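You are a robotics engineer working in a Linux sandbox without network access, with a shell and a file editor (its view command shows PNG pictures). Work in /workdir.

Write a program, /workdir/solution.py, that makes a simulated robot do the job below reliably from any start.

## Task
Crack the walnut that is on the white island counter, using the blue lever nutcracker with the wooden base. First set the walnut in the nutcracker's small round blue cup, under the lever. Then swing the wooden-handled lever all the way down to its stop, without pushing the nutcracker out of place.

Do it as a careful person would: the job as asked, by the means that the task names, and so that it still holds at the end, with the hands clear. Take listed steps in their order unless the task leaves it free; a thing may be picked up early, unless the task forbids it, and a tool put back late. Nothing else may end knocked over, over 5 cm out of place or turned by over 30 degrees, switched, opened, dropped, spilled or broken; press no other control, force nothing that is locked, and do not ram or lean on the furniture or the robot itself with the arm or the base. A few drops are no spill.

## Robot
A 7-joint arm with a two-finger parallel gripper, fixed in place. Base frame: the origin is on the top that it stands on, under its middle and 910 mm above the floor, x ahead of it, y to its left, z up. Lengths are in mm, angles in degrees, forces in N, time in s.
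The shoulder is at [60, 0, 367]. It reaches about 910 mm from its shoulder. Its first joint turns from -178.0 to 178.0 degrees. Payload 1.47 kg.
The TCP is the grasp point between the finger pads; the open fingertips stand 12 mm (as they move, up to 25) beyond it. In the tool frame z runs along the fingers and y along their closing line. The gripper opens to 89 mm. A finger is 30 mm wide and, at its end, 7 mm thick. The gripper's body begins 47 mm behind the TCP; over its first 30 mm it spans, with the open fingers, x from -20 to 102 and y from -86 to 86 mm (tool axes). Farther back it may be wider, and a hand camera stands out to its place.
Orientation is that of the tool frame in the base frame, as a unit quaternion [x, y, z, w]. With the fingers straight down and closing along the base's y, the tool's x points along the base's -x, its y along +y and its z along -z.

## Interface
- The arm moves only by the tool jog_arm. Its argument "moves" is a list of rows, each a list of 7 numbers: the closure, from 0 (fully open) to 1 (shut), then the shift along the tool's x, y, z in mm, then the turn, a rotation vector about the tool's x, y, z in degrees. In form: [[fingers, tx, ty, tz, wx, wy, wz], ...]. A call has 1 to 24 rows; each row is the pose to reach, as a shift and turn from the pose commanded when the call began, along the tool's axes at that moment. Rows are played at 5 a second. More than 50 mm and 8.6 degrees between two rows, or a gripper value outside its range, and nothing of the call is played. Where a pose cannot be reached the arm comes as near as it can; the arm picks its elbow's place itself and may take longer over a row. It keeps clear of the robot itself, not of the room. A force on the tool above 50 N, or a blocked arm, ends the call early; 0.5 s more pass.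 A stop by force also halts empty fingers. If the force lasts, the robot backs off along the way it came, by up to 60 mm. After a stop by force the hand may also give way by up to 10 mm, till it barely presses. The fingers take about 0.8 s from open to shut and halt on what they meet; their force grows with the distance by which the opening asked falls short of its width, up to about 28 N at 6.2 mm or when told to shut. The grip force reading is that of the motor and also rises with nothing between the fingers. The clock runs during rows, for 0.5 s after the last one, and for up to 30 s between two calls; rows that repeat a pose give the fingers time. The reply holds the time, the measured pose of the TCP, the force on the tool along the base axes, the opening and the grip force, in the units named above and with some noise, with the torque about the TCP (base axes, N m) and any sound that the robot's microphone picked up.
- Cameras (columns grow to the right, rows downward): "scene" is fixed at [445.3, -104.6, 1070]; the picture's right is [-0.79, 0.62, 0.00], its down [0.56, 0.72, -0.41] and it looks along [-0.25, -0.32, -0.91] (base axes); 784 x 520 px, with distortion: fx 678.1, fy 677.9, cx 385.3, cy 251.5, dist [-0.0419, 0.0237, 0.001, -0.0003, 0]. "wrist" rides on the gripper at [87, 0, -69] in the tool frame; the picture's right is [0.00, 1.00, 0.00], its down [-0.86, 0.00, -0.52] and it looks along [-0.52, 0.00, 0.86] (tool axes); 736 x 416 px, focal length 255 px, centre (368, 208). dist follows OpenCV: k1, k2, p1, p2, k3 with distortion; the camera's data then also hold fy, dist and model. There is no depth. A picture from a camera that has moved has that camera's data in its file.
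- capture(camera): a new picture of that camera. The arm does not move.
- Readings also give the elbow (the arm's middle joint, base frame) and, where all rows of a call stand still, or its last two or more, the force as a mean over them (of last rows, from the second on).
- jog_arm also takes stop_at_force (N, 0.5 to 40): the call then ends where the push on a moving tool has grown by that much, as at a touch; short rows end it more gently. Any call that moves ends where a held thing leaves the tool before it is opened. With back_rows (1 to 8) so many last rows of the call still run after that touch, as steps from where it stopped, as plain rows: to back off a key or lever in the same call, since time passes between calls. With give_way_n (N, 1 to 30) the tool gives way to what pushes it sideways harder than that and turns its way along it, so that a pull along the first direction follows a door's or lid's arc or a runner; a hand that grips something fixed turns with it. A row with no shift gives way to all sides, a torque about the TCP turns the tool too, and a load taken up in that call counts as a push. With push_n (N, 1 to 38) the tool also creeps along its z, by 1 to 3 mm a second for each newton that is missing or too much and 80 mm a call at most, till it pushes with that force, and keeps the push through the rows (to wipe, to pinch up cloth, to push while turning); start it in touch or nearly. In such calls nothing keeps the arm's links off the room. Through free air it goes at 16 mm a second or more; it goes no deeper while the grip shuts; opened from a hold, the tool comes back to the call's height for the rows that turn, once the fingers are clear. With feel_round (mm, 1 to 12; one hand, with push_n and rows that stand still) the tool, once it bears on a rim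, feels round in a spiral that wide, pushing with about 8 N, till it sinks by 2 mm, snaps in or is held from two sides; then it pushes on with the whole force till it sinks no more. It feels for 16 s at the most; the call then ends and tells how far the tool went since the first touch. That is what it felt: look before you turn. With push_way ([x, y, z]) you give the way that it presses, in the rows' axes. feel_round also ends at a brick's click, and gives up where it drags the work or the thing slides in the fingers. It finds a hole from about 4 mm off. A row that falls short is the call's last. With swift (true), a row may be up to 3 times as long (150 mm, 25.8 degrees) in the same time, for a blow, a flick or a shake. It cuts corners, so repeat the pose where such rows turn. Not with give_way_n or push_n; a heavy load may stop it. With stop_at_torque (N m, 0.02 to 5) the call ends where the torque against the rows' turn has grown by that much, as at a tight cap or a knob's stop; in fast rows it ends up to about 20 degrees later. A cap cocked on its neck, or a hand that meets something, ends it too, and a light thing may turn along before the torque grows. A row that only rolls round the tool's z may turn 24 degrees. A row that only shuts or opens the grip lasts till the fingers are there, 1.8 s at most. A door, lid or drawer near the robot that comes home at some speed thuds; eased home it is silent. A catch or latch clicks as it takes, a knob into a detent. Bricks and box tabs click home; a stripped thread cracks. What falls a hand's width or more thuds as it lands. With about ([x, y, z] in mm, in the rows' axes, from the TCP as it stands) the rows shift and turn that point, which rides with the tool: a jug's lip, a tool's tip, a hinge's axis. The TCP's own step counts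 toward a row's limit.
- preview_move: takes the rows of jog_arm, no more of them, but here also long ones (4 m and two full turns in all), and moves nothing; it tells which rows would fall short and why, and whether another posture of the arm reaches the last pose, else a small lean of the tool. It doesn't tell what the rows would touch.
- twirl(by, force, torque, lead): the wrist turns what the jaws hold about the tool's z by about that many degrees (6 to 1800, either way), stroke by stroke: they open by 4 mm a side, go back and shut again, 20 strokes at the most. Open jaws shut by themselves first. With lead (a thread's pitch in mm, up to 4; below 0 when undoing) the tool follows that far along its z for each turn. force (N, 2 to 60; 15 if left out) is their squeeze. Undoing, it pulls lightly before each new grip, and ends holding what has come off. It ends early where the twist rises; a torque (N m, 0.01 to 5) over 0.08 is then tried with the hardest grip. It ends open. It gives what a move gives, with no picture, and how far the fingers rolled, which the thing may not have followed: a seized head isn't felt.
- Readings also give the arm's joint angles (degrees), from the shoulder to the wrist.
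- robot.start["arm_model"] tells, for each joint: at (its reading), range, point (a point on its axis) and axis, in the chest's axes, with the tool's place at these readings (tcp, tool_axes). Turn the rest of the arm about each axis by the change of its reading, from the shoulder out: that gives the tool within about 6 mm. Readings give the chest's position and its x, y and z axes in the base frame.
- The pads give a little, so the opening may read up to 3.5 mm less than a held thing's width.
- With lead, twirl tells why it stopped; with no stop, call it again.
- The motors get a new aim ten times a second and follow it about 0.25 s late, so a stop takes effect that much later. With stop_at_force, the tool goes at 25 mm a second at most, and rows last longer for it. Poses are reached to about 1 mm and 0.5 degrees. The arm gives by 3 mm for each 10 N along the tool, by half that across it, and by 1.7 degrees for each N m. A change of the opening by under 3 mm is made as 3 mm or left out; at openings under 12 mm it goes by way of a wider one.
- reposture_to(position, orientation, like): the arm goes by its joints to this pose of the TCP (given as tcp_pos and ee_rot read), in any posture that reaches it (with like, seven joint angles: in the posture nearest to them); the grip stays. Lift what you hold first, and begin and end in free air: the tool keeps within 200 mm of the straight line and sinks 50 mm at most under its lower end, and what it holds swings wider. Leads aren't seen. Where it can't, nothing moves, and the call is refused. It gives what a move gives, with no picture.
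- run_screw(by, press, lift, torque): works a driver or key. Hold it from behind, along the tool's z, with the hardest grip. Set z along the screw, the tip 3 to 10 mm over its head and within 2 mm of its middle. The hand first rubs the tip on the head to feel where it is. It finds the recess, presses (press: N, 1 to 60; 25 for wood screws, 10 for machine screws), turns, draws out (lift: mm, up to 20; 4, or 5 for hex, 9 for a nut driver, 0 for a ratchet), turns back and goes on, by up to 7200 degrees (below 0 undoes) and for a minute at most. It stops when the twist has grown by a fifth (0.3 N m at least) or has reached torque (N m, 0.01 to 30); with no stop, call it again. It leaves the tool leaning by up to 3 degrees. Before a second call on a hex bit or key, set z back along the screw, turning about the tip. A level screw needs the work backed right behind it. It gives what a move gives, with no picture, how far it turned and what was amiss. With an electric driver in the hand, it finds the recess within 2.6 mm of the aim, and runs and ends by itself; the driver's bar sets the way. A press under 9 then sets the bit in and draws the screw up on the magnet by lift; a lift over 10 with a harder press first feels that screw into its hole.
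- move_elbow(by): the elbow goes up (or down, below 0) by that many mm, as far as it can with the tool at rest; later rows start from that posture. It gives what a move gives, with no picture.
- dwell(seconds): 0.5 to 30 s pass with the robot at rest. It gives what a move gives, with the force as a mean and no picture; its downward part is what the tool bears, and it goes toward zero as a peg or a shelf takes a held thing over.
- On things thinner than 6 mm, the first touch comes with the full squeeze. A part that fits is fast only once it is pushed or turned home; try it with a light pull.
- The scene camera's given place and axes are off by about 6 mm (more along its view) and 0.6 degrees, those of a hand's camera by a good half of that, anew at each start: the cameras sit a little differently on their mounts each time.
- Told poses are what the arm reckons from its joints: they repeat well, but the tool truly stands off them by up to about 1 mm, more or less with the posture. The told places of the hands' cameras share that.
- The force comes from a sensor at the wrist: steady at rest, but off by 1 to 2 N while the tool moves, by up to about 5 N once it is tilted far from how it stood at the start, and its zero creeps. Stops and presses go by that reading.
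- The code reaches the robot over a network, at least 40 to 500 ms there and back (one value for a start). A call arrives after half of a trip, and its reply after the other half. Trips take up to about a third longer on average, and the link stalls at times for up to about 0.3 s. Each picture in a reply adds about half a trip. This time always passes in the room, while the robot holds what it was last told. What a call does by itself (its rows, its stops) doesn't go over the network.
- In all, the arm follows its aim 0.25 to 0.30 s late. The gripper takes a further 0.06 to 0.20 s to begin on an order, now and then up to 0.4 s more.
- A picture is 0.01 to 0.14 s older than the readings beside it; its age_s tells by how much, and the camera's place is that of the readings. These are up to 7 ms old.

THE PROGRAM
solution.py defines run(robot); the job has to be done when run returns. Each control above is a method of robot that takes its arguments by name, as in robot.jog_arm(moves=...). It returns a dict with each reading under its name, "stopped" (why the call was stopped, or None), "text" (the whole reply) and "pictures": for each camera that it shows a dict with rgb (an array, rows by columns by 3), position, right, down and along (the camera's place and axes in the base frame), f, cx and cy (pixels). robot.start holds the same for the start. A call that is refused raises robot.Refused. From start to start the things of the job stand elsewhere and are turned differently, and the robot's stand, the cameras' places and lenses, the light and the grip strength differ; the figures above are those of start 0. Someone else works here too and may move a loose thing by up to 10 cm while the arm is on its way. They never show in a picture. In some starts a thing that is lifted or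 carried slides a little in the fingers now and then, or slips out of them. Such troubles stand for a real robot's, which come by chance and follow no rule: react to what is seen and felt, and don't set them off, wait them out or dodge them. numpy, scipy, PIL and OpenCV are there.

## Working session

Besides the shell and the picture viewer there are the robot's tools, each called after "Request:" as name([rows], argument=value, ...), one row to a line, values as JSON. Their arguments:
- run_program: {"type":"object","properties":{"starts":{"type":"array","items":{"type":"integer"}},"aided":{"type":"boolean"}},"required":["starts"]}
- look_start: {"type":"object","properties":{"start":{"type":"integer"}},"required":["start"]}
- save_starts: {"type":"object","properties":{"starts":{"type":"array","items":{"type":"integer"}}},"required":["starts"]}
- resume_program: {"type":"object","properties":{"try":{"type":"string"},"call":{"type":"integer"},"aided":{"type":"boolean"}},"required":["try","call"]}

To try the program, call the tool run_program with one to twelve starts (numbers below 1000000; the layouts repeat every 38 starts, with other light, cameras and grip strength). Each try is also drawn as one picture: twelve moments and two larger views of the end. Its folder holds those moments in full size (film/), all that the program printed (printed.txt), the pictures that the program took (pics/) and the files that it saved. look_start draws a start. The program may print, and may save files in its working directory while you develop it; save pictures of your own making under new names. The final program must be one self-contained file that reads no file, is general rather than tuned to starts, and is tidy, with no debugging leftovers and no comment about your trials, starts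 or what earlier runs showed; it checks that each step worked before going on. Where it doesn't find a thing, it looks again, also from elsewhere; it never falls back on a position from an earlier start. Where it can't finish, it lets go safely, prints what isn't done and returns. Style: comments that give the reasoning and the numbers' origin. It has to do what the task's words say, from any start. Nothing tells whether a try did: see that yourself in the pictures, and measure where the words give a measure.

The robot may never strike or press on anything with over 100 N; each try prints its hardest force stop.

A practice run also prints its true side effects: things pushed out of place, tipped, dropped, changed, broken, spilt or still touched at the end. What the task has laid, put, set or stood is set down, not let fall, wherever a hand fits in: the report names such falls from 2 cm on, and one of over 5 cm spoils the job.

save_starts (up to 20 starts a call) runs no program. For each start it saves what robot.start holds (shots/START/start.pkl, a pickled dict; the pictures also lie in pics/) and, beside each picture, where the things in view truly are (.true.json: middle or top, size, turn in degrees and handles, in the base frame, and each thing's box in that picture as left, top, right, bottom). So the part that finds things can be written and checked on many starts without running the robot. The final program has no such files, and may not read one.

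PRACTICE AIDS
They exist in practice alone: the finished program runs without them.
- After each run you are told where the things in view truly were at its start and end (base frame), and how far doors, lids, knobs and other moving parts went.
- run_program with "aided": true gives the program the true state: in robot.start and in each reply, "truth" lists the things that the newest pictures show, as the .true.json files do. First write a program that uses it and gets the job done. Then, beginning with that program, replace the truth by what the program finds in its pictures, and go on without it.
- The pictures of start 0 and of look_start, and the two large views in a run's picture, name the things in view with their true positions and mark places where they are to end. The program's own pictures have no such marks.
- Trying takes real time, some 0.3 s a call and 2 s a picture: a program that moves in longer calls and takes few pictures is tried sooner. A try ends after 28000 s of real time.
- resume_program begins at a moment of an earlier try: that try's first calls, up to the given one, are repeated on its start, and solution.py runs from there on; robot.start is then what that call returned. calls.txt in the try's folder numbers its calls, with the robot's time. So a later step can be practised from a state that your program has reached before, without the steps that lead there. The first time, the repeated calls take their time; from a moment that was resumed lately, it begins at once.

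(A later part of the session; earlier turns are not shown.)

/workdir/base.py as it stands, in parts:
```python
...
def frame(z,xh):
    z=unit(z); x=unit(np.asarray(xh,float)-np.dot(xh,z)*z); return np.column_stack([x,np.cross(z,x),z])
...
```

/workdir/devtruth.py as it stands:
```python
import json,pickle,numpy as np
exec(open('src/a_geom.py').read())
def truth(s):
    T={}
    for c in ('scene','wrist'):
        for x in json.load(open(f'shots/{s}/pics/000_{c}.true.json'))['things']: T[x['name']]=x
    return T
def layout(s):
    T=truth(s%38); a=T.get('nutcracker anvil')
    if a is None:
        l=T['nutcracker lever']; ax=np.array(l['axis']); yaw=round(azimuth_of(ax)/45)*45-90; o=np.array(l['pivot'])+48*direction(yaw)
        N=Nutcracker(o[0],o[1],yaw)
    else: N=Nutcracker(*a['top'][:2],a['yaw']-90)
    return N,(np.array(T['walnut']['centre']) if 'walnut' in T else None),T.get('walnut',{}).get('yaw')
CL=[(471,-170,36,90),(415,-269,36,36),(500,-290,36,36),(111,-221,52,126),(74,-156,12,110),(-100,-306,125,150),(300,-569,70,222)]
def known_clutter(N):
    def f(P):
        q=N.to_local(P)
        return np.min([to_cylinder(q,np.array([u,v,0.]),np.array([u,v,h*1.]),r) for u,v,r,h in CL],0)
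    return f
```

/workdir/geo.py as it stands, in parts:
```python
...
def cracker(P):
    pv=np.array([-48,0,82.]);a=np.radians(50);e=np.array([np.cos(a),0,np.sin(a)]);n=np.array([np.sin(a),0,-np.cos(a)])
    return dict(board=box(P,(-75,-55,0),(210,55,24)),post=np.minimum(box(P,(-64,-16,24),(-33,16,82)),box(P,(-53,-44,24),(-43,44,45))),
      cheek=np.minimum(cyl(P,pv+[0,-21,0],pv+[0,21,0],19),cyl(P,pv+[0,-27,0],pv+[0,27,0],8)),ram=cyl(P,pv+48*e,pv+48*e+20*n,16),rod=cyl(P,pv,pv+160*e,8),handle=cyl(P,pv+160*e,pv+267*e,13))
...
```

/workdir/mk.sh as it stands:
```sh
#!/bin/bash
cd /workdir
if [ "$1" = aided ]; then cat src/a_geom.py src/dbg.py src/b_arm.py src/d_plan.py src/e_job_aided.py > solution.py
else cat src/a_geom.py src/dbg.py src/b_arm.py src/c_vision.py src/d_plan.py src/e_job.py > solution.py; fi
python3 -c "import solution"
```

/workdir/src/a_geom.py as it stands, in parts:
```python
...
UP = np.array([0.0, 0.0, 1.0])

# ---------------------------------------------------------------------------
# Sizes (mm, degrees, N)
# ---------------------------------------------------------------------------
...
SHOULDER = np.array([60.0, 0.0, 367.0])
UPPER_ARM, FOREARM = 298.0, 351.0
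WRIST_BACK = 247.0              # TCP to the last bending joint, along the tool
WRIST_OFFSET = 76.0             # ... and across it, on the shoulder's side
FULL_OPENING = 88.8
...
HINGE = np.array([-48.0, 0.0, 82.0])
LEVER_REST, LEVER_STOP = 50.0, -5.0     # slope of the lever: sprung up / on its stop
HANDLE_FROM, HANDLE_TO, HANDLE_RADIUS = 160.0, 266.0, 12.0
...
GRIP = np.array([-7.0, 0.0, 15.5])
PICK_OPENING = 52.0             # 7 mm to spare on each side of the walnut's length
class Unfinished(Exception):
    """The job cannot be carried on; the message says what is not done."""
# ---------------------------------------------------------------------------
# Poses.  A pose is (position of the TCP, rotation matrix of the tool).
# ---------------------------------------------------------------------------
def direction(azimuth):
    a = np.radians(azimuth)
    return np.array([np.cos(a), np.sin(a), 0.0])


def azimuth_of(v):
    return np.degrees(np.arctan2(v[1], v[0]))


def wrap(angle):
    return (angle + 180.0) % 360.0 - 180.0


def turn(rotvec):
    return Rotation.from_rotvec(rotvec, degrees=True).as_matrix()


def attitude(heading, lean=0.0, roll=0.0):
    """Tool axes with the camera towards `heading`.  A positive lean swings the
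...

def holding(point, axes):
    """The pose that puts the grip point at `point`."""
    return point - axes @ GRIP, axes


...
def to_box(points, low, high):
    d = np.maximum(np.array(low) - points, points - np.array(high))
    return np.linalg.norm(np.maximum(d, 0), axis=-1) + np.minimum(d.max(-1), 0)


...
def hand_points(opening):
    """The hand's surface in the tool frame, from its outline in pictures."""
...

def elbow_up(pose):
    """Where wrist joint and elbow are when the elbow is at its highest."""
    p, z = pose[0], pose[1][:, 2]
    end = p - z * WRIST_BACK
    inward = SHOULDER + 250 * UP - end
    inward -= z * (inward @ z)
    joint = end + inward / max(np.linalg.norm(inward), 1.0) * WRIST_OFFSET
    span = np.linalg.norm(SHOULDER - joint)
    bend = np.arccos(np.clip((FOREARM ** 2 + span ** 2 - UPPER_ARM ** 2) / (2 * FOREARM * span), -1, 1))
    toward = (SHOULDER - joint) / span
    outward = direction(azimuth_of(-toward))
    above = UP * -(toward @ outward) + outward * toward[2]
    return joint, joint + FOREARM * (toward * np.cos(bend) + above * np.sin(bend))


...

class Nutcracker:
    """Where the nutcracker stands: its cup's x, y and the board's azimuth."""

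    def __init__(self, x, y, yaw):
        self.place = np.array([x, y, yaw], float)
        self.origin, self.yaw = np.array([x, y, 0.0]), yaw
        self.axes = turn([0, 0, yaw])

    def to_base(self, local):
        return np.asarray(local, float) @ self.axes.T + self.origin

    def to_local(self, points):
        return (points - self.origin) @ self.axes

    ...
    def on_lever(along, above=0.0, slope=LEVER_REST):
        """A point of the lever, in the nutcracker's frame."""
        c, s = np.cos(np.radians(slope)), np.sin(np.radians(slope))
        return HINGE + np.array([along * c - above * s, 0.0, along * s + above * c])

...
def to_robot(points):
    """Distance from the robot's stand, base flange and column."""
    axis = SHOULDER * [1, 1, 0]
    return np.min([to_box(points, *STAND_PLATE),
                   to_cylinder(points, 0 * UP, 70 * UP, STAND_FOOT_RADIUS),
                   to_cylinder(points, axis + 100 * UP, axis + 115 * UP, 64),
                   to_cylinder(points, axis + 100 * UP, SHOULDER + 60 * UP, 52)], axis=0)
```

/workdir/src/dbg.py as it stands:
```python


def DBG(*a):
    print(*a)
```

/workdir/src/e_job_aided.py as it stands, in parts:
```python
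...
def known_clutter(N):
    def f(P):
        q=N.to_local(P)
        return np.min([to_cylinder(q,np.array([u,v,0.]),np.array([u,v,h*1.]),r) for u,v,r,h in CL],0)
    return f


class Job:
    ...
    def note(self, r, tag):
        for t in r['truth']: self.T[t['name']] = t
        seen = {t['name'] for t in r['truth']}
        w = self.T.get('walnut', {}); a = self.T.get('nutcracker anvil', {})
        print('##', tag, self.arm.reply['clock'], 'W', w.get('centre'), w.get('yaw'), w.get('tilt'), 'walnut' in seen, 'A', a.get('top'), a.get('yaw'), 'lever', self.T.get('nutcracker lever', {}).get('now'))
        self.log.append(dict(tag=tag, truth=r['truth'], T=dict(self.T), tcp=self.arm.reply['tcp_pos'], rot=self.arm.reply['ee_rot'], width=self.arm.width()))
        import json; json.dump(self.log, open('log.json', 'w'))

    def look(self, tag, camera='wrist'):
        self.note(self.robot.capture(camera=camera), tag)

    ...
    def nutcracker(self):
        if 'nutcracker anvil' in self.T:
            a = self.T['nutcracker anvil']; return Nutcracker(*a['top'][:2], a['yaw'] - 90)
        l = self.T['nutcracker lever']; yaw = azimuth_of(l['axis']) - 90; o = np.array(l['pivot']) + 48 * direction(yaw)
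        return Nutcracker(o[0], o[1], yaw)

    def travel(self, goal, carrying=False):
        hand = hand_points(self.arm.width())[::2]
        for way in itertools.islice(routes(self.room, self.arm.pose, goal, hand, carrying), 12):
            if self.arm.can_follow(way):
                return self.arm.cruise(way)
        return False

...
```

```bash
cd /workdir; python3 - <<'E'
s=open('src/a_geom.py').read()
s=s.replace("# Poses.  A pose is (position of the TCP, rotation matrix of the tool).",
"# Poses.  A pose is the array [x, y, z of the TCP, heading, lean, roll].  Headings\n# are not wrapped, so a path between two poses also says which way the hand turns.")
old=s[s.index("def holding(point, axes):"):s.index("# ---------------------------------------------------------------------------\n# Shapes")]
new='''def axes_of(pose):
    return attitude(*pose[3:])


def holding(point, heading, lean, roll=0.0, grip=GRIP):
    """The pose that puts the hand's point `grip` at `point`."""
    return np.array([*(point - attitude(heading, lean, roll) @ grip), heading, lean, roll])


def shifted(pose, by):
    return pose + np.concatenate([by, np.zeros(3)])


def backed_off(pose, by):
    return shifted(pose, -by * axes_of(pose)[:, 2])


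def bearing(point):
    """The azimuth of a point about the arm's first joint."""
    return azimuth_of(point[:3] - SHOULDER)


def around_robot(azimuth, radius, height, turned=0.0, lean=0.0):
    """A pose whose camera faces away from the robot, or `turned` from there."""
    return np.array([*(SHOULDER * [1, 1, 0] + radius * direction(azimuth) + height * UP),
                     azimuth + turned, lean, 0.0])


def sample_path(poses, step, angle):
    """Poses along a path, at most `step` mm and `angle` degrees apart."""
    path = []
    for a, b in zip(poses, poses[1:]):
        heading, lean, roll = np.abs(b - a)[3:]
        n = np.ceil(max(np.linalg.norm((b - a)[:3]) / step, np.hypot(heading + roll, lean) / angle, 1))
        path += [a + (b - a) * t for t in np.arange(1, n + 1) / n]
    return path


'''
s=s.replace(old,new)
old=s[s.index("def elbow_up(pose):"):s.index("class Nutcracker:")]
new='''def elbow_over(wrist):
    """The highest place of the elbow for this place of the wrist."""
    span = np.linalg.norm(SHOULDER - wrist)
    bend = np.arccos(np.clip((FOREARM ** 2 + span ** 2 - UPPER_ARM ** 2) / (2 * FOREARM * span), -1, 1))
    toward = (SHOULDER - wrist) / span
    outward = direction(bearing(wrist))
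    above = outward * toward[2] - UP * (toward @ outward)
    return wrist + FOREARM * (toward * np.cos(bend) + above * np.sin(bend))


def wrist_joint(pose):
    """The last bending joint: it is set off from the tool's axis towards the elbow."""
    z = axes_of(pose)[:, 2]
    end = pose[:3] - z * WRIST_BACK
    offset = elbow_over(end + 40 * (UP - direction(bearing(end)))) - end
    offset -= z * (offset @ z)
    return end + offset / max(np.linalg.norm(offset), 1.0) * WRIST_OFFSET


def wrist_balls(pose):
    """Middles of balls of 55 mm that cover the wrist and the forearm's near half."""
    z, joint = axes_of(pose)[:, 2], wrist_joint(pose)
    forearm = elbow_over(joint) - joint
    return np.array([pose[:3] - z * 215, pose[:3] - z * WRIST_BACK] + [joint + t * forearm for t in (0, 0.2, 0.4)])


'''
s=s.replace(old,new)
s=s.replace('''        self.axes = turn([0, 0, yaw])
''','''        self.axes = turn([0, 0, yaw])
        self.facing = bearing(self.origin) + wrap(yaw + 180 - bearing(self.origin))     # heading into the cup
''')
open('src/a_geom.py','w').write(s)
E
cat > src/b_arm.py <<'E'


# ---------------------------------------------------------------------------
# The arm
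# ---------------------------------------------------------------------------

class Arm:
    """Moves the tool along paths given in the base frame."""

    MAX_ROWS = 24

    def __init__(self, robot):
        self.robot, self.reply = robot, robot.start
        self.opening = FULL_OPENING
        self.frame = self.measured()        # position and axes that the next rows count from
        position, axes = self.frame
        self.pose = np.array([*position, bearing(position) + wrap(azimuth_of(axes[:, 0]) - bearing(position)), 0, 0])

    def measured(self):
        return np.array(self.reply["tcp_pos"], float), Rotation.from_quat(self.reply["ee_rot"]).as_matrix()

    def lag(self):
        """How far the TCP stands off its aim; this carries over to nearby poses."""
        return self.measured()[0] - self.frame[0]

    def width(self):
        return self.reply["gripper_width"]

    def rows(self, poses):
        position, axes = self.frame
        closure = float(np.clip(1 - self.opening / FULL_OPENING, 0, 1))
        return [[closure, *(axes.T @ (pose[:3] - position)).tolist(),
                 *Rotation.from_matrix(axes.T @ axes_of(pose)).as_rotvec(degrees=True).tolist()] for pose in poses]

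    def can_follow(self, poses):
        """Whether joints and self-collision allow this path from where the arm is."""
        path = sample_path([self.pose, *poses], 40, 12)
        keep = np.unique(np.linspace(len(path) - 1, 0, self.MAX_ROWS).round().astype(int))
        try:
            answer = self.robot.preview_move(moves=self.rows([path[i] for i in keep]))
        except self.robot.Refused as e:
            DBG('   refused', e)
            return False
        DBG('   preview', answer["text"][:130])
        return "fall short" not in answer["text"]

    def follow(self, poses, step=35.0, angle=7.0, loaded=False, **options):
        """Go through the poses; False if the move was stopped or fell short.
        `loaded` says that the tool pushes on something and so lags its aim."""
        path = sample_path([self.pose, *poses], step, angle)
        for i in range(0, len(path), self.MAX_ROWS):
            part = path[i:i + self.MAX_ROWS]
            self.reply = self.robot.jog_arm(moves=self.rows(part), **options)
            position, axes = self.measured()
            DBG('   at', position.round(1), (position - part[-1][:3]).round(1), part[-1][3:].round(), [round(j) for j in self.reply['joint angles']], 'E', round(self.reply['elbow'][2] - elbow_over(wrist_joint(part[-1]))[2]), self.reply['ft_force'], self.width(), (self.reply['stopped'] or '')[:70], self.reply.get('heard', ''))

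            def apart(pose):        # a degree weighs as 2 mm; free moves end within 2 mm and 0.5 degrees
                return (np.linalg.norm(pose[:3] - position)
                        + 2 * np.degrees(Rotation.from_matrix(axes.T @ axes_of(pose)).magnitude()))

            if self.reply["stopped"] or (apart(part[-1]) > 7 and not loaded):
                self.pose = np.array([*position, *min([self.pose, *part], key=apart)[3:]])
                self.frame = position, axes
                return False
            self.pose, self.frame = part[-1], (part[-1][:3], axes_of(part[-1]))
        return True

    def cruise(self, poses):
        """A long move through free air.  Left to itself the arm lets its elbow sink
        sideways, where it could meet tall things, so it is raised after each stretch."""
        path = sample_path([self.pose, *poses], 35, 7)
        for i in range(0, len(path), 6):
            if not self.follow(path[i:i + 6], step=40, angle=8):
                return False
            sag = elbow_over(wrist_joint(self.pose))[2] - self.reply["elbow"][2]
            if sag > 40:
                self.reply = self.robot.move_elbow(by=sag)
                DBG('   elbow', round(sag), self.lag().round(1), self.reply['joint angles'], self.reply['elbow'], self.reply['stopped'], self.reply['clock'])
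        return True

    def set_opening(self, opening):
        self.opening = opening
        self.reply = self.robot.jog_arm(moves=self.rows([self.pose] * 4))
        DBG('   grip', opening, self.width(), self.reply['ft_force'])

    def reposture(self, pose):
        """Go to a high, upright pose by the joints: elbow up, wrist joints mid-range."""
        like = [bearing(pose), -15, 0, 110, 0, 70, 0]
        try:
            self.reply = self.robot.reposture_to(position=pose[:3].tolist(), like=like,
                                                 orientation=Rotation.from_matrix(axes_of(pose)).as_quat().tolist())
        except self.robot.Refused as e:
            DBG('   refused', e)
            return False
        self.frame = self.measured()
        self.pose = np.array([*self.frame[0], *pose[3:]])
        DBG('   repost', self.pose, self.reply['joint angles'])
        return not self.reply["stopped"]
E
cat > src/d_plan.py <<'E'


# ---------------------------------------------------------------------------
# Planning
#
# The cup lies under the raised lever, so the hand has to come in leaning far over
# with its camera on top.  That takes the last joint close to one of its two ends.
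# `side` (+1 or -1) says which: the hand turns that way from the arm's own heading
# to pick the walnut, and keeps to that side from then on.
# ---------------------------------------------------------------------------

AMPLE = 20.0        # a gap that covers the errors of the cameras and of the shapes above
LEAN = 55.0         # of a grasp; near the placing lean, so the walnut arrives lying flat


class Room:
    """Everything that the hand has to keep clear of."""

    def __init__(self, cracker, clutter):
        self.cracker, self.clutter = cracker, clutter

    def distance(self, points):
        """Other things count as half as far away: their shapes are only roughly known."""
        return np.min([to_robot(points), self.cracker.distance(points), self.clutter(points) / 2], axis=0)

    def clearance(self, poses, hand):
        """The least gap that hand and wrist leave at any of the poses.  The counter's
        height is known exactly, so 4 mm above it are as good as 20 beside a thing."""
        points = np.vstack([hand @ axes_of(pose).T + pose[:3] for pose in poses])
        balls = np.vstack([wrist_balls(pose) for pose in poses])
        return min(self.distance(points).min(), 5 * points[:, 2].min(), balls[:, 2].min() - 55,
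                   (np.min([to_robot(balls), self.cracker.distance(balls), self.clutter(balls)]) - 55))


def grasps(room, nut):
    """Poses that can take the walnut, best first: room round the hand counts most, then a
    lean near LEAN, then a heading across the arm, where its wrist has the most play."""
    hand, ranked = hand_points(PICK_OPENING)[::2], []
    for lean in (LEAN, 60, 65, 45, 35, 20):
        for turned in (side * t for side in (1, -1) for t in range(50, 200, 5)):
            pose = holding(nut, bearing(nut) + turned, lean)
            gap = room.clearance([pose], hand)
            if gap > 0:
                gap = min(gap, room.clearance([backed_off(pose, d) for d in (25, 55, 100)], hand))
                ranked.append((min(gap, AMPLE) - abs(lean - LEAN) / 8 - abs(abs(turned) - 80) / 40, gap, pose))
    ranked.sort(key=lambda entry: -entry[0])
    DBG('grasps', [(float(round(s, 1)), float(round(g, 1)), round(p[3] - bearing(nut)), round(p[4])) for s, g, p in ranked[:6]])
    return [pose for _, gap, pose in ranked if gap > 0]


def routes(room, start, goal, side, hand, keep_low):
    """Clear ways from start to goal, shortest first: straight, or by one or two poses in
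    between.  With keep_low, height counts as length: a walnut that slips must not fall far."""
    middle = bearing((start + goal) / 2)
    stops = [start, goal] + [around_robot(middle + a, r, z, side * 80, lean) for a in (-30, -15, 0, 15, 30)
                             for r in (240, 290, 340) for z, lean in ((65, LEAN), (130, LEAN), (200, 35), (370, 0))]
    ends = [room.clearance([pose], hand) for pose in (start, goal)]

    @functools.cache
    def is_clear(i, j):
        needed = min([0.75 * AMPLE] + [ends[k] - 2 for k in (i, j) if k < 2])
        return room.clearance(sample_path([stops[i], stops[j]], 20, 8), hand) >= needed

    @functools.cache
    def length(i, j):
        leg = stops[j] - stops[i]
        return np.linalg.norm(leg[:3]) + np.linalg.norm(leg[3:]) + (5 * stops[j][2] if keep_low else 0)

    hubs = range(2, len(stops))
    ways = [(0, 1)] + [(0, i, 1) for i in hubs] + [(0, i, j, 1) for i in hubs for j in hubs if i != j]
    for way in sorted(ways, key=lambda w: sum(map(length, w, w[1:]))):
        if is_clear(*way[:2]) and is_clear(*way[-2:]) and all(map(is_clear, way, way[1:])):
            DBG('  route', [stops[i].round().tolist() for i in way])
            yield [stops[i] for i in way[1:]]
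E
python3 - <<'E'
s=open('/workdir/src/e_job_aided.py').read()
i=s.index("    def travel(self")
s=s[:i]+'''    def travel(self, goal, carrying=False, then=()):
        hand = hand_points(self.arm.width())[::2]
        for way in itertools.islice(routes(self.room, self.arm.pose, goal, self.side, hand, carrying), 8):
            if self.arm.can_follow([*way, *then]):
                return self.arm.cruise(way)
        return False

    def survey(self):
        arm = self.arm
        al = bearing(self.nutcracker().origin) if any('nutcracker' in k for k in self.T) else bearing(arm.pose)
        arm.reposture(around_robot(bearing(arm.pose), 400, 420))
        arm.follow([around_robot(al - 35, 370, 370, lean=15)]); self.look('survey0'); self.look('scene', 'scene')
        arm.follow([around_robot(al + 35, 370, 370, lean=15)]); self.look('survey1')
        arm.follow([around_robot(al, 300, 370)]); self.look('survey2')
        N = self.nutcracker()
        self.room = Room(N, known_clutter(N))

    def pick(self):
        arm = self.arm
        arm.set_opening(PICK_OPENING)
        for _ in range(4):
            nut = self.nut()
            for grasp in grasps(self.room, nut)[:15]:
                self.side = np.sign(grasp[3] - bearing(nut))
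                if self.travel(backed_off(grasp, 100), then=[grasp]):
                    break
            else:
                raise Unfinished('no grasp')
            self.look('look100')
            if np.linalg.norm(self.nut() - nut) > 8: print('MOVED', nut, self.nut()); continue
            arm.follow([backed_off(grasp, 35)], step=20); self.look('look40')
            if np.linalg.norm(self.nut() - nut) > 8: print('MOVED late', nut, self.nut()); arm.follow([backed_off(grasp, 100)]); continue
            arm.follow([shifted(grasp, -arm.lag())], step=10, stop_at_force=5)
            arm.set_opening(15); self.look('grip')
            arm.follow([shifted(backed_off(grasp, 45), 5 * UP)], step=15); self.look('lifted')
            return 25 < arm.width() < 42

    def place(self):
        arm, N, side = self.arm, self.room.cracker, self.side
        def at(back, z): return holding(N.origin + back * direction(N.yaw + side * 14) + z * UP, N.facing + side * 14, 68, side * 15)
        if not self.travel(at(130, 62), True, then=[at(0, 62), at(0, 47)]): self.look('lost'); return False
        self.look('gate130')
        if not arm.follow([at(60, 62)], step=20): self.look('lost'); return False
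        self.look('gate60')
        if not arm.follow([at(0, 62)], step=10, stop_at_force=5): self.look('lost'); return False
        arm.follow([shifted(at(0, 44), -arm.lag())], step=2, stop_at_force=4); self.look('down')
        print('touch', (arm.pose[:3] + axes_of(arm.pose) @ GRIP)[2])
        arm.follow([shifted(arm.pose, 1.5 * UP)])
        arm.set_opening(arm.width() + 9)
        self.look('open')
        arm.follow([shifted(arm.pose, 8 * UP)], step=4)
        arm.follow([at(70, 64)], step=15); self.look('placed')
        arm.follow([at(130, 64)])
        return True

    def crack(self):
        arm, N = self.arm, self.room.cracker
        def on_handle(slope, above=0.0):
            return holding(N.to_base(N.on_lever(235, HANDLE_RADIUS + above, slope)), N.facing, -0.6 * max(slope, 0), -90 * self.side, 25 * UP)
        arm.set_opening(0)
        if not self.travel(on_handle(LEVER_REST, 40), then=[on_handle(25), on_handle(-8)]): raise Unfinished('no way to lever')
        self.look('over')
        for stroke in range(3):
            arm.follow([on_handle(s) for s in np.arange(LEVER_REST + 2, 7, -4)], loaded=True, step=20)
            slope = 8
            while arm.reply['ft_force'][2] < 34 and slope > LEVER_STOP - 1.5:
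                slope -= min(3, (39 - arm.reply['ft_force'][2]) / 11, slope - LEVER_STOP + 1.5)
                if not arm.follow([on_handle(slope)] * 2, step=2.5, loaded=True): break
            reached = np.degrees(np.arcsin((arm.measured()[0][2] - 25 - HANDLE_RADIUS - HINGE[2]) / 235))
            print('stroke', stroke, slope, reached, arm.reply['ft_force']); self.note(arm.reply, 'pressed')
            arm.follow([on_handle(s) for s in np.arange(slope + 3, LEVER_REST + 3, 4)] + [on_handle(LEVER_REST, 40)], loaded=True, step=20)
            self.note(arm.reply, 'up')
            if reached < LEVER_STOP + 1: break
        self.travel(holding(N.to_base([150, self.side * 80, 230]), N.facing + self.side * 35, 20))
        self.look('after')


def run(robot):
    job = Job(robot)
    try:
        job.survey()
        for attempt in range(3):
            if job.pick() and job.place():
                break
            job.arm.follow([shifted(job.arm.pose, 20 * UP)])
            job.arm.set_opening(PICK_OPENING)
            job.travel(around_robot(bearing(job.arm.pose), 300, 370, job.side * 60)); job.arm.follow([around_robot(bearing(job.arm.pose), 300, 370)]); job.look('again')
        job.crack()
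    except Unfinished as e:
        print('not done', e)
    print('\\n' * 3 + '\\n'.join(SUMMARY))
SUMMARY = []
_print = print
def print(*a):
    t = ' '.join(str(x) for x in a); _print(t)
    if any(k in t for k in ('MOVED', 'stroke', 'lost', 'not done', 'grasps', '## placed', 'elbow', 'refused', 'fall short')) and '\\n' not in t: SUMMARY.append(t[:150])
'''
open('/workdir/src/e_job_aided.py','w').write(s)
E
./mk.sh aided
```

```text
(no output)
```

Request:
run_program(starts=[17,16,15,5], aided=true)

```text
start 17: the program ran to its end; ended at 147 s after 100 calls; force stops 0; side effects: none; picture: runs/014_start17/film.png
truly, at the start (base frame, mm): walnut middle [258.0, -125.0, 15.0], turned -164.0 degrees; nutcracker anvil top [445.0, -403.0, 32.0], turned -135.0 degrees; nutcracker lever middle [406.0, -364.0, 204.0], turned to -0.0 degrees (shut 0.0, open 55.0)
truly, at the end (base frame, mm): nutcracker anvil top [445.0, -403.0, 32.0], turned -135.0 degrees; nutcracker lever middle [406.0, -364.0, 204.0], turned to -0.0 degrees (shut 0.0, open 55.0); nutcracker middle [398.0, -355.0, 51.0], turned -135.0 degrees; batter jug middle [518.0, -188.0, 63.0], turned -105.0 degrees; waffle iron switch middle [661.0, -371.0, 27.0], turned to -0.0 degrees (shut 0.0, open 44.0)
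truly, parts that move: nutcracker lever turns from 0 (shut) to 55 (open) degrees: -0 at the start, -0 to 55 on the way, -0 at the end; citrus press lever turns from 0 (shut) to 55 (open) degrees: -0 at the start, -0 to -0 on the way, -0 at the end; waffle iron switch turns from 0 (shut) to 44 (open) degrees: -0 at the start, -0 to -0 on the way, -0 at the end; waffle iron lid turns from 0 (shut) to 102 (open) degrees: -0 at the start, -0 to -0 on the way, -0 at the end
-0.4 -0.5  0. ] [-45.   0. -90.] [-85, 13, 34, 149, -21, 21, -77] E -4 [-0.4, -0.1, 2.2] 0.0  thud
   at [ 312.4 -271.2   98.5] [-0.5 -0.3  6.2] [-45.   0. -90.] [-84, 14, 33, 149, -22, 21, -76] E -1 [-5.9, 6.4, 23.9] 0.0  
stroke 1 -6.5 -5.004503400622333 [-5.9, 6.4, 23.9]
## pressed 132.5 W [66609.0, -38042.0, -100895.0] 129.0 0 True A [445.0, -403.0, 32.0] -135.0 lever 55.0
   at [ 407.7 -366.7  317.2] [-1.4  0.4  0.1] [-45. -30. -90.] [-69, 40, 37, 68, -18, 108, -79] E -11 [-1.0, -0.1, 1.3] 0.0  
## up 136.6 W [66609.0, -38042.0, -100895.0] 129.0 0 True A [445.0, -403.0, 32.0] -135.0 lever -0.0
  route [[409.0, -367.0, 317.0, -45.0, -30.0, -90.0], [272.0, -266.0, 370.0, 28.0, 0.0, 0.0], [284.0, -354.0, 247.0, -10.0, 20.0, 0.0]]
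   preview every row is in reach
   at [ 373.6 -341.9  330.2] [-1.1  0.  -0.1] [-27. -22. -68.] [-76, 20, 39, 93, -16, 93, -76] E -6 [-0.7, 0.0, 1.3] 0.0  
   at [ 338.5 -316.5  341.8] [-1.8  0.2 -1.7] [ -8. -15. -45.] [-82, 0, 38, 113, -9, 79, -78] E 0 [-0.6, -0.3, 0.1] 0.0  
   at [ 304.9 -291.6  355.3] [-1.  -0.2 -1.5] [ 10.  -8. -22.] [-84, -18, 34, 127, 4, 72, -86] E -5 [0.0, 0.1, 0.3] 0.0  
   at [ 269.9 -266.2  369.1] [-1.6  0.  -0.9] [28.  0.  0.] [-81, -30, 24, 135, 13, 73, -93] E -8 [-0.2, 0.1, 0.3] 0.0  
   at [ 280.9 -341.6  263.9] [-1.  -0.4 -0.6] [-5. 17.  0.] [-86, -13, 23, 144, 30, 44, -80] E -2 [-0.3, 0.1, -0.5] 0.0  
   at [ 283.2 -353.3  245.8] [-0.4  0.4 -1.2] [-10.  20.   0.] [-85, -10, 22, 145, 35, 37, -80] E -1 [-0.6, -0.1, -0.6] 0.0  
## after 147.1 W [66609.0, -38042.0, -100895.0] 129.0 0 True A [445.0, -403.0, 32.0] -135.0 lever -0.0



grasps [(19.8, 23.0, 90, 55), (19.7, 19.8, 85, 55), (19.6, 23.0, 95, 55), (19.5, 23.0, 100, 55), (19.4, 23.0, 105, 55), (19.2, 23.0, 110, 55)]
   elbow 79 [ 0.4  0.  -0.5] [-44.2, -15.0, -33.5, 164.7, 42.6, 46.5, -138.1] [15.9, 3.0, 661.0] None 21.5
MOVED late [ 258. -125.   15.] [325. -78.  15.]
grasps [(20.0, 23.0, 80, 55), (19.9, 23.0, 75, 55), (19.9, 23.0, 85, 55), (19.8, 23.0, 70, 55), (19.8, 23.0, 90, 55), (19.6, 23.0, 65, 55)]
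## lost 38.3 W [309.0, -117.0, 15.0] -141.0 0 True A [445.0, -403.0, 32.0] -135.0 lever -0.0
grasps [(20.0, 23.0, 80, 55), (19.9, 23.0, 75, 55), (19.9, 23.0, 85, 55), (19.8, 23.0, 70, 55), (19.8, 23.0, 90, 55), (19.6, 23.0, 65, 55)]
## placed 86.3 W [448.0, -403.0, 47.0] 129.0 0 True A [445.0, -403.0, 32.0] -135.0 lever -0.0
stroke 0 -4.736363636363636 -1.9508715548766482 [-9.4, 10.1, 38.5]
stroke 1 -6.5 -5.004503400622333 [-5.9, 6.4, 23.9]

start 16: the program ran to its end; ended at 30 s after 21 calls; force stops 0; side effects: nutcracker lever was not taken as far as it goes; picture: runs/014_start16/film.png
truly, at the start (base frame, mm): walnut middle [160.0, -21.0, 15.0], turned -79.0 degrees; nutcracker anvil top [446.0, -403.0, 32.0], turned -135.0 degrees; nutcracker lever middle [406.0, -364.0, 204.0], turned to -0.0 degrees (shut 0.0, open 55.0)
truly, at the end (base frame, mm): walnut middle [131.0, -98.0, 15.0], turned -120.0 degrees; nutcracker anvil top [446.0, -403.0, 32.0], turned -135.0 degrees; nutcracker lever middle [406.0, -364.0, 204.0], turned to -0.0 degrees (shut 0.0, open 55.0); small tumbler middle [233.0, 50.0, 45.0], turned -45.0 degrees; orange half middle [343.0, 81.0, 18.0], turned -45.0 degrees; orange half middle [297.0, 156.0, 18.0], turned -45.0 degrees; batter jug middle [518.0, -188.0, 63.0], turned -105.0 degrees; nutcracker middle [398.0, -355.0, 51.0], turned -135.0 degrees; citrus press middle [198.0, 297.0, 116.0], turned -45.0 degrees; fruit tray middle [467.0, 269.0, 9.0], turned -45.0 degrees
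truly, parts that move: nutcracker lever turns from 0 (shut) to 55 (open) degrees: -0 at the start, -0 to -0 on the way, -0 at the end; citrus press lever turns from 0 (shut) to 55 (open) degrees: -0 at the start, -0 to -0 on the way, -0 at the end
-46.   0.   0.] [-38, -36, -6, 142, -4, 74, 4] E -2 [0.2, 0.1, 0.0] 88.8  
## survey2 11.4 W [160.0, -21.0, 15.0] -79.0 0 True A [446.0, -403.0, 32.0] -135.0 lever -0.0
   grip 52.0 52.1 [0.3, 0.4, 0.1]
grasps [(10.2, 13.1, 145, 65), (7.8, 10.5, 140, 65), (7.3, 10.3, 150, 65), (6.7, 8.9, 145, 60), (6.4, 8.8, 150, 60), (5.3, 7.0, 150, 55)]
  route [[268.0, -217.0, 370.0, -46.0, 0.0, 0.0], [278.0, -100.0, 200.0, 55.0, 35.0, 0.0], [297.0, -40.0, 65.0, 70.0, 55.0, 0.0], [230.0, -95.0, 70.0, 133.0, 65.0, 0.0]]
   preview every row is in reach
   at [ 271.4 -172.9  305.2] [-0.1 -0.  -1.1] [-8. 13.  0.] [-28, -52, -16, 163, -7, 57, -28] E -8 [0.1, 0.5, -0.3] 52.1  
   at [ 274.8 -129.1  241.6] [-0.7 -0.  -0.9] [30. 26.  0.] [-18, -57, -40, 174, -10, 48, -69] E -46 [-0.3, 0.5, -0.1] 52.1  
   elbow 46 [-0.6 -0.3 -1. ] [-44.2, -47.2, -7.0, 173.0, 26.5, 51.7, -95.4] [-73.1, 120.1, 604.0] None 20.2
   at [284.9 -76.4 144.7] [-0.7 -0.5 -1.3] [61. 43.  0.] [-19, -7, -31, 165, 49, 51, -153] E -2 [0.1, -0.1, -0.2] 52.1  
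   at [275.5 -57.6  65.3] [-1.  -1.  -1.2] [89. 58.  0.] [-60, 31, 11, 144, 36, 59, -171] E -2 [-0.4, -0.7, 0.9] 52.1  
   at [235.5 -91.1  68.9] [-0.8 -1.4 -0.7] [127.  64.   0.] [-54, 40, 12, 129, 5, 75, -170] E -3 [-0.3, -2.1, 2.1] 52.1  
   at [229.3 -96.2  69.6] [-0.3 -1.  -0.6] [133.  65.   0.] [-54, 41, 14, 127, -1, 77, -170] E -4 [-0.4, -2.2, 2.7] 52.1  
## look100 26.8 W [160.0, -21.0, 15.0] -79.0 0 True A [446.0, -403.0, 32.0] -135.0 lever -0.0
   at [188.6 -53.4  42.1] [-0.7 -1.2 -0.6] [133.  65.   0.] [-61, 44, 20, 137, -6, 67, -165] E -10 [-0.3, -2.1, 2.6] 52.1  
## look40 28.3 W [131.0, -98.0, 15.0] -120.0 0 True A [446.0, -403.0, 32.0] -135.0 lever -0.0
MOVED late [160. -21.  15.] [131. -98.  15.]
   at [228.5 -95.5  69.7] [-1.1 -0.3 -0.5] [133.  65.   0.] [-61, 42, 21, 128, -5, 77, -166] E -8 [-0.5, -1.9, 2.5] 52.1  
grasps [(17.1, 19.1, -135, 60), (15.9, 18.0, -140, 60), (15.5, 18.5, -150, 65), (15.1, 16.9, -130, 60), (14.5, 15.8, -130, 55), (14.5, 15.9, -135, 55)]
not done no grasp



grasps [(10.2, 13.1, 145, 65), (7.8, 10.5, 140, 65), (7.3, 10.3, 150, 65), (6.7, 8.9, 145, 60), (6.4, 8.8, 150, 60), (5.3, 7.0, 150, 55)]
   elbow 46 [-0.6 -0.3 -1. ] [-44.2, -47.2, -7.0, 173.0, 26.5, 51.7, -95.4] [-73.1, 120.1, 604.0] None 20.2
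MOVED late [160. -21.  15.] [131. -98.  15.]
grasps [(17.1, 19.1, -135, 60), (15.9, 18.0, -140, 60), (15.5, 18.5, -150, 65), (15.1, 16.9, -130, 60), (14.5, 15.8, -130, 55), (14.5, 15.9, -135, 55)
not done no grasp

start 15: the program ran to its end; ended at 115 s after 76 calls; force stops 0; side effects: none; picture: runs/014_start15/film.png
truly, at the start (base frame, mm): walnut middle [236.0, -377.0, 15.0], turned 66.0 degrees; nutcracker anvil top [446.0, -403.0, 32.0], turned -135.0 degrees; nutcracker lever middle [406.0, -364.0, 204.0], turned to -0.0 degrees (shut 0.0, open 55.0); nutcracker middle [398.0, -355.0, 51.0], turned -135.0 degrees
truly, at the end (base frame, mm): nutcracker anvil top [446.0, -403.0, 32.0], turned -135.0 degrees; nutcracker lever middle [406.0, -364.0, 204.0], turned to -0.0 degrees (shut 0.0, open 55.0); nutcracker middle [398.0, -355.0, 51.0], turned -135.0 degrees; batter jug middle [518.0, -188.0, 63.0], turned -105.0 degrees; waffle iron switch middle [661.0, -371.0, 27.0], turned to -0.0 degrees (shut 0.0, open 44.0)
truly, parts that move: nutcracker lever turns from 0 (shut) to 55 (open) degrees: -0 at the start, -0 to 55 on the way, -0 at the end; citrus press lever turns from 0 (shut) to 55 (open) degrees: -0 at the start, -0 to -0 on the way, -0 at the end; napkin drawer slides from 0 (shut) to 316 (open) mm: 0 at the start, 0 to 0 on the way, 0 at the end; waffle iron switch turns from 0 (shut) to 44 (open) degrees: -0 at the start, -0 to -0 on the way, -0 at the end; waffle iron lid turns from 0 (shut) to 102 (open) degrees: -0 at the start, -0 to -0 on the way, -0 at the end
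-90.] [69, -18, -121, 148, -34, 27, -67] E -12 [-0.3, 0.3, 2.0] 0.0  
   at [ 313.  -270.4  103. ] [-0.6  0.2  0.4] [-45.   0. -90.] [73, -20, -126, 147, -39, 26, -64] E -13 [-0.4, 0.1, 2.0] 0.0  thud
   at [ 313.3 -270.6   98.7] [-0.6  0.3  6.4] [-45.   0. -90.] [74, -21, -128, 147, -40, 26, -63] E -12 [-5.7, 4.9, 22.0] 0.0  
stroke 1 -6.5 -4.955556258885227 [-5.7, 4.9, 22.0]
## pressed 100.2 W [66625.0, -38016.0, -100895.0] 16.0 0 True A [446.0, -403.0, 32.0] -135.0 lever 55.0
   at [ 409.2 -367.7  317.4] [-0.9 -0.6  0.3] [-45. -30. -90.] [103, -47, -126, 66, -28, 112, -73] E -28 [-0.3, 0.2, 0.3] 0.0  
## up 104.3 W [66625.0, -38016.0, -100895.0] 16.0 0 True A [446.0, -403.0, 32.0] -135.0 lever -0.0
  route [[410.0, -367.0, 317.0, -45.0, -30.0, -90.0], [272.0, -266.0, 370.0, 29.0, 0.0, 0.0], [285.0, -354.0, 247.0, -10.0, 20.0, 0.0]]
   preview every row is in reach
   at [ 374.5 -341.8  329.9] [-1.1  0.  -0.4] [-27. -22. -68.] [89, -28, -121, 92, -25, 97, -69] E -19 [-0.2, 0.2, 0.4] 0.0  
   at [ 339.7 -317.2  343.5] [-1.3 -0.7 -0. ] [ -8. -15. -45.] [70, -1, -113, 112, -10, 80, -78] E 0 [-0.3, -0.1, 0.1] 0.0  
   at [ 305.8 -291.6  357.2] [-0.7 -0.4  0.4] [ 10.  -8. -22.] [75, 25, -129, 127, 13, 73, -94] E -18 [-0.3, 0.1, -0.2] 0.0  
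   at [ 270.7 -266.2  370. ] [-1.3 -0.4  0. ] [29.  0.  0.] [80, 36, -142, 134, 22, 76, -101] E -25 [-0.5, 0.0, 0.0] 0.0  
   at [ 281.4 -341.2  264.5] [-1.4 -0.  -0. ] [-4. 17.  0.] [70, 18, -135, 143, 38, 48, -86] E -7 [-0.1, 0.1, -0.1] 0.0  
   at [ 283.6 -353.2  246.7] [-1.   0.5 -0.3] [-10.  20.   0.] [70, 14, -133, 144, 42, 41, -84] E -5 [-0.3, 0.2, -0.2] 0.0  
## after 115.0 W [66625.0, -38016.0, -100895.0] 16.0 0 True A [446.0, -403.0, 32.0] -135.0 lever -0.0



grasps [(20.0, 23.0, 80, 55), (20.0, 21.7, -80, 55), (19.9, 23.0, 75, 55), (19.9, 23.0, 85, 55), (19.9, 23.0, -75, 55), (19.8, 23.0, 70, 55)]
   elbow 109 [-0.  -0.6  1.2] [66.9, -37.1, -166.5, 121.2, 46.4, 61.6, -153.0] [-13.9, -205.0, 570.0] None 20.9
MOVED late [ 236. -377.   15.] [ 313. -438.   15.]
grasps [(20.0, 23.0, 80, 55), (19.9, 23.0, 75, 55), (19.9, 23.0, 85, 55), (19.8, 23.0, 70, 55), (19.8, 23.0, 90, 55), (19.6, 23.0, 65, 55)]
   elbow 110 [-0.6  0.2  1.1] [91.2, -35.7, -170.9, 135.8, 104.5, 55.1, -163.0] [72.9, -212.9, 575.0] None 38.7
## placed 53.6 W [450.0, -405.0, 47.0] 16.0 0 True A [446.0, -403.0, 32.0] -135.0 lever -0.0
stroke 0 -4.663636363636364 -2.0972500192716894 [-11.0, 8.8, 37.4]
stroke 1 -6.5 -4.955556258885227 [-5.7, 4.9, 22.0]

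start 5: the program ran to its end; ended at 115 s after 71 calls; force stops 0; side effects: none; picture: runs/014_start5/film.png
truly, at the start (base frame, mm): walnut middle [248.0, -212.0, 15.0], turned 33.0 degrees; nutcracker anvil top [446.0, -403.0, 32.0], turned -135.0 degrees; nutcracker lever middle [406.0, -364.0, 204.0], turned to -0.0 degrees (shut 0.0, open 55.0)
truly, at the end (base frame, mm): nutcracker anvil top [446.0, -403.0, 32.0], turned -135.0 degrees; nutcracker lever middle [406.0, -364.0, 204.0], turned to -0.0 degrees (shut 0.0, open 55.0); nutcracker middle [398.0, -355.0, 51.0], turned -135.0 degrees; batter jug middle [518.0, -188.0, 63.0], turned -105.0 degrees
truly, parts that move: nutcracker lever turns from 0 (shut) to 55 (open) degrees: -0 at the start, -0 to 55 on the way, -0 at the end; citrus press lever turns from 0 (shut) to 55 (open) degrees: -0 at the start, -0 to -0 on the way, -0 at the end; waffle iron switch turns from 0 (shut) to 44 (open) degrees: -0 at the start, -0 to -0 on the way, -0 at the end; waffle iron lid turns from 0 (shut) to 102 (open) degrees: -0 at the start, -0 to -0 on the way, -0 at the end
-0.1, 1.9] 0.0  
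   at [ 314.4 -271.2  127.5] [-0.1  0.3  0.3] [-45.  -1. -90.] [67, -16, -117, 147, -29, 31, -71] E -11 [-0.2, 0.1, 2.0] 0.0  
   at [ 313.5 -270.6  115.4] [-0.1  0.   0.5] [-45.   0. -90.] [70, -17, -122, 148, -33, 27, -68] E -10 [0.3, 0.3, 1.9] 0.0  
   at [ 313.6 -270.5  103.7] [0.  0.1 1.1] [-45.   0. -90.] [73, -20, -126, 147, -38, 26, -64] E -14 [0.1, 0.2, 1.9] 0.0  thud
   at [ 313.7 -270.8   98.3] [-0.2  0.1  6. ] [-45.   0. -90.] [75, -21, -128, 147, -40, 25, -63] E -12 [-5.5, 4.9, 22.1] 0.0  
stroke 1 -6.5 -5.053454204284261 [-5.5, 4.9, 22.1]
## pressed 99.2 W [66625.0, -38016.0, -100895.0] -36.0 0 True A [446.0, -403.0, 32.0] -135.0 lever 55.0
   at [ 409.7 -367.5  317. ] [-0.4 -0.4 -0.1] [-45. -30. -90.] [103, -47, -126, 66, -27, 112, -73] E -29 [0.3, -0.7, 0.9] 0.0  
## up 103.4 W [66625.0, -38016.0, -100895.0] -36.0 0 True A [446.0, -403.0, 32.0] -135.0 lever -0.0
  route [[410.0, -367.0, 317.0, -45.0, -30.0, -90.0], [272.0, -266.0, 370.0, 29.0, 0.0, 0.0], [285.0, -354.0, 247.0, -10.0, 20.0, 0.0]]
   preview every row is in reach
   at [ 375.2 -342.7  330.4] [-0.4 -0.9  0.1] [-27. -22. -68.] [90, -28, -122, 92, -24, 97, -69] E -19 [0.2, -0.8, 0.5] 0.0  
   at [ 340.8 -317.2  343.9] [-0.2 -0.7  0.4] [ -8. -15. -45.] [71, -1, -114, 112, -10, 80, -77] E -1 [0.4, -0.2, 0.5] 0.0  
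   at [ 306.3 -292.1  357.3] [-0.2 -0.9  0.5] [ 10.  -8. -22.] [75, 24, -129, 126, 12, 74, -94] E -17 [0.6, 0.1, 0.1] 0.0  
   at [ 271.1 -266.3  369.9] [-0.9 -0.5 -0.1] [29.  0.  0.] [80, 36, -142, 134, 22, 76, -101] E -24 [0.6, 0.4, -0.4] 0.0  
   at [ 281.8 -341.3  264.7] [-1.  -0.1  0.2] [-4. 17.  0.] [71, 17, -135, 142, 38, 48, -86] E -7 [0.9, 0.6, -0.3] 0.0  
   at [ 284.3 -353.1  246.9] [-0.3  0.6 -0.1] [-10.  20.   0.] [70, 13, -134, 144, 42, 41, -84] E -5 [1.1, 1.0, -0.8] 0.0  
## after 114.8 W [66625.0, -38016.0, -100895.0] -36.0 0 True A [446.0, -403.0, 32.0] -135.0 lever -0.0



grasps [(20.0, 23.0, 80, 55), (20.0, 23.0, -80, 55), (19.9, 23.0, 75, 55), (19.9, 23.0, 85, 55), (19.9, 23.0, -75, 55), (19.9, 23.0, -85, 55)]
   elbow 106 [-0.   0.2  0.2] [48.5, -10.5, -141.0, 154.3, 49.5, 50.9, -155.8] [22.9, -92.1, 648.1] None 21.0
   elbow 79 [-0.1  0.1 -0.2] [78.5, -32.0, -164.4, 147.4, 90.6, 53.2, -170.9] [34.1, -196.9, 589.0] None 34.7
## placed 51.3 W [450.0, -403.0, 47.0] -36.0 0 True A [446.0, -403.0, 32.0] -135.0 lever -0.0
stroke 0 -4.690909090909091 -2.1948432118858965 [-9.5, 8.8, 39.1]
stroke 1 -6.5 -5.053454204284261 [-5.5, 4.9, 22.1]
```

```bash
cd /workdir; grep -n -A14 "MOVED late" runs/014_start17/printed.txt | head -40 | cut -c1-220; cat > t5.py <<'E'
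exec(open('devtruth.py').read()); exec(open('src/dbg.py').read()); exec(open('src/d_plan.py').read())
import sys
N=Nutcracker(446,-403,135)
cl=known_clutter(N)
press=lambda P: to_box(N.to_local(P)-N.to_local(np.array([198,297,0.])),(-90,-115,0),(90,115,230))
def dist(P): return np.min([to_robot(P),cl(P),press(P)],0)
H=hand_points(50)[::2]
def best(nut,leans,rolls):
    b=(-99,)
    for lean in leans:
      for roll in rolls:
        for h in range(60,300,10):
            hh=h if lean>0 else h+180
            pose=holding(nut,hh,lean,roll); A=axes_of(pose); P=H@A.T+pose[:3]
            lift=max(0,2.5-P[:,2].min()); 
            if lift>6: continue
            P=P+lift*UP
            g=dist(P).min()
            if g>b[0]:
                g=min(g,dist(P-30*A[:,2]).min(),dist(P-70*A[:,2]).min(),dist(wrist_balls(pose)).min()-55)
                if g>b[0]: b=(g,lean,h,roll)
    return b
for name,leans,rolls in (('up',(65,55,45,35),(0,)),('down',(-40,-30,-20),(0,))):
  print(name); print('     ',''.join('%12d'%x for x in range(100,230,15)))
  for y in range(130,-171,-20):
    line=''
    for x in range(100,230,15):
        nut=np.array([x,y,15.])
        if dist(nut[None])[0]<22: line+='           .'; continue
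        b=best(nut,leans,rolls); line+='%4d(%3d,%3d'%(b[0],b[1],b[2]) if len(b)>1 else ' '*12
    print('%4d '%y,line)
E
python3 t5.py
```

```text
22:MOVED late [ 258. -125.   15.] [325. -78.  15.]
23-   at [ 208.8 -201.2   87. ] [-0.8  0.4  0. ] [58. 55.  0.] [-78, 26, -3, 140, 38, 66, -171] E 1 [-1.7, 0.4, -0.1] 51.8  
24-grasps [(20.0, 23.0, 80, 55), (19.9, 23.0, 75, 55), (19.9, 23.0, 85, 55), (19.8, 23.0, 70, 55), (19.8, 23.0, 90, 55), (19.6, 23.0, 65, 55)]
25-  route [[210.0, -202.0, 87.0, 58.0, 55.0, 0.0], [285.0, -159.0, 87.0, 64.0, 55.0, 0.0]]
26-   preview every row is in reach
27-   at [ 284.9 -159.5   86.3] [ 0.2 -0.4 -0.7] [64. 55.  0.] [-70, 26, 5, 141, 44, 62, -167] E -1 [-2.1, 0.2, 0.3] 51.8  
28-## look100 29.8 W [325.0, -78.0, 15.0] -158.0 0 True A [445.0, -403.0, 32.0] -135.0 lever -0.0
29-   at [ 308.  -110.8   49.6] [-0.4  0.7 -0.1] [64. 55.  0.] [-67, 32, 10, 144, 54, 53, -172] E -1 [-2.0, 0.2, 0.6] 51.8  
30-## look40 31.5 W [325.0, -78.0, 15.0] -158.0 0 True A [445.0, -403.0, 32.0] -135.0 lever -0.0
31-   at [321.1 -86.4  29.3] [-0.4  0.  -0.4] [64. 55.  0.] [-65, 36, 13, 144, 59, 48, -175] E -4 [-1.9, 0.0, 0.6] 51.8  
32-   grip 15 35.3 [-2.0, -0.1, 0.9]
33-## grip 35.6 W [325.0, -78.0, 15.0] -158.0 1 True A [445.0, -403.0, 32.0] -135.0 lever -0.0
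34-   at [ 304.  -119.    59.9] [-0.7 -0.2 -0.5] [64. 55.  0.] [-67, 30, 9, 144, 52, 54, -171] E -1 [-2.0, 0.0, 0.4] 33.8  
35-## lifted 37.3 W [309.0, -117.0, 15.0] -141.0 0 True A [445.0, -403.0, 32.0] -135.0 lever -0.0
36-  route [[305.0, -119.0, 60.0, 64.0, 55.0, 0.0], [322.0, -332.0, 74.0, -31.0, 68.0, 15.0]]
--
127:MOVED late [ 258. -125.   15.] [325. -78.  15.]
128-grasps [(20.0, 23.0, 80, 55), (19.9, 23.0, 75, 55), (19.9, 23.0, 85, 55), (19.8, 23.0, 70, 55), (19.8, 23.0, 90, 55), (19.6, 23.0, 65, 55)]
129-## lost 38.3 W [309.0, -117.0, 15.0] -141.0 0 True A [445.0, -403.0, 32.0] -135.0 lever -0.0
130-grasps [(20.0, 23.0, 80, 55), (19.9, 23.0, 75, 55), (19.9, 23.0, 85, 55), (19.8, 23.0, 70, 55), (19.8, 23.0, 90, 55), (19.6, 23.0, 65, 55)]
131-## placed 86.3 W [448.0, -403.0, 47.0] 129.0 0 True A [445.0, -403.0, 32.0] -135.0 lever -0.0
132-stroke 0 -4.736363636363636 -1.9508715548766482 [-9.4, 10.1, 38.5]
133-stroke 1 -6.5 -5.004503400622333 [-5.9, 6.4, 23.9]
up
               100         115         130         145         160         175         190         205         220
 130   -16( 35,140 -14( 55,130 -14( 35,150 -15( 45,160  -9( 35,160 -12( 35,150 -13( 55,190  -5( 55,190   1( 45,190
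 110   -14( 45,170 -14( 45,170 -15( 35,170 -14( 35,170 -16( 35, 90 -16( 35,100 -14( 55,200  -9( 55,200 -10( 55,220
  90             . -10( 35,180 -12( 35,190 -13( 35,180 -16( 35,120 -16( 35,140 -17( 65,220           .           .
  70             .           .  -8( 35,200 -15( 35,190 -16( 35,150 -16( 55, 80           .           .           .
  50             .           . -14( 35,150 -15( 65,110 -14( 65,110 -16( 65, 90           .           .           .
  30             .           .           .  -5( 65,120  -5( 65,110 -13( 45,110           .           .           .
  10             .           .           .  -3( 65,130   1( 65,120  -3( 65,110 -11( 65,100           .           .
 -10             .           .           .   1( 65,140  12( 65,130   9( 65,120   3( 65,110   3( 65,100  10( 65, 90
 -30             .           .           .   8( 65,150  21( 65,140  23( 65,140  19( 65,120  18( 65,110  24( 65,100
 -50             .           .  10( 65,160  18( 65,150  29( 65,150  36( 65,140  36( 65,130  35( 65,120  36( 65,110
 -70             .           .  14( 65,160  25( 65,160  32( 65,160  37( 65,150  46( 55,150  52( 65,130  54( 65,120
 -90             .   9( 65,140  17( 65,160  28( 65,170  32( 55,170  40( 55,170  48( 45,160  57( 45,150  65( 45,150
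-110     9( 65,110  18( 65,120  22( 65,170  29( 65,180  35( 55,180  43( 55,180  51( 45,180  61( 45,170  68( 45,150
-130    23( 65,100  26( 65,100  32( 65,130  35( 65,150  38( 65,160  45( 45,170  54( 45,170  64( 45,180  69( 45,150
-150    34( 65, 90  34( 65, 90  38( 65,110  42( 65,130  45( 55,140  51( 45,160  61( 45,160  68( 45,160  74( 45,150
-170    43( 55, 90  43( 55, 90  46( 55,100  49( 45,110  53( 45,130  60( 45,140  67( 45,150  76( 45,150  84( 45,150
down
               100         115         130         145         160         175         190         205         220
 130   -16(-20,120 -16(-20,110 -16(-30,120 -14(-30,160  -7(-30,160  -4(-20,160  -6(-20,140 -10(-20, 90  -2(-30,190
 110   -14(-30,170 -11(-30,170 -13(-30,170  -9(-30,170  -7(-20,170  -9(-20,150 -14(-20,110 -14(-30,210  -8(-20,210
  90             . -10(-30,180  -7(-30,180  -7(-20,180 -10(-20,170 -14(-20,130 -18(-20,230           .           .
  70             .           .  -7(-30,190  -5(-20,190 -14(-20,160 -21(-20,170           .           .           .
  50             .           .  -8(-30,160  -7(-20,160 -14(-20,170 -16(-20,290           .           .           .
  30             .           .           .  -6(-20,170 -14(-20,200 -13(-30,110           .           .           .
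  10             .           .           .  -4(-20,180 -10(-20,190  -7(-30,120  -6(-30,110           .           .
 -10             .           .           .   0(-20,180  -6(-20,190   4(-30,130   7(-30,120   7(-20,110  11(-20,100
 -30             .           .           .   6(-20,170   3(-30,140  12(-30,140  19(-30,130  22(-30,120  26(-30,110
 -50             .           .   6(-30,180  12(-30,160  16(-30,150  18(-30,150  33(-30,140  37(-30,140  40(-20,130
 -70             .           .  11(-30,180  19(-30,180  25(-30,160  31(-30,150  41(-30,150  50(-30,140  57(-30,140
 -90             .  -2(-30,180  11(-30,180  24(-30,180  33(-30,180  39(-30,170  48(-30,160  61(-30,150  71(-30,150
-110    -2(-30, 90  -1(-30,160  11(-30,180  24(-30,180  36(-30,180  49(-30,180  58(-30,170  67(-30,160  75(-30,150
-130    15(-30, 90  15(-30, 90  16(-30,100  28(-30,160  40(-30,160  53(-30,170  65(-30,170  76(-30,170  79(-30,150
-150    32(-30, 90  32(-30, 90  35(-30,100  39(-30,110  48(-30,140  58(-30,150  70(-30,160  82(-30,160  87(-30,150
-170    49(-30, 90  49(-30, 90  50(-30,100  54(-30,100  60(-30,120  68(-30,130  78(-30,140  88(-30,150  99(-30,150
```

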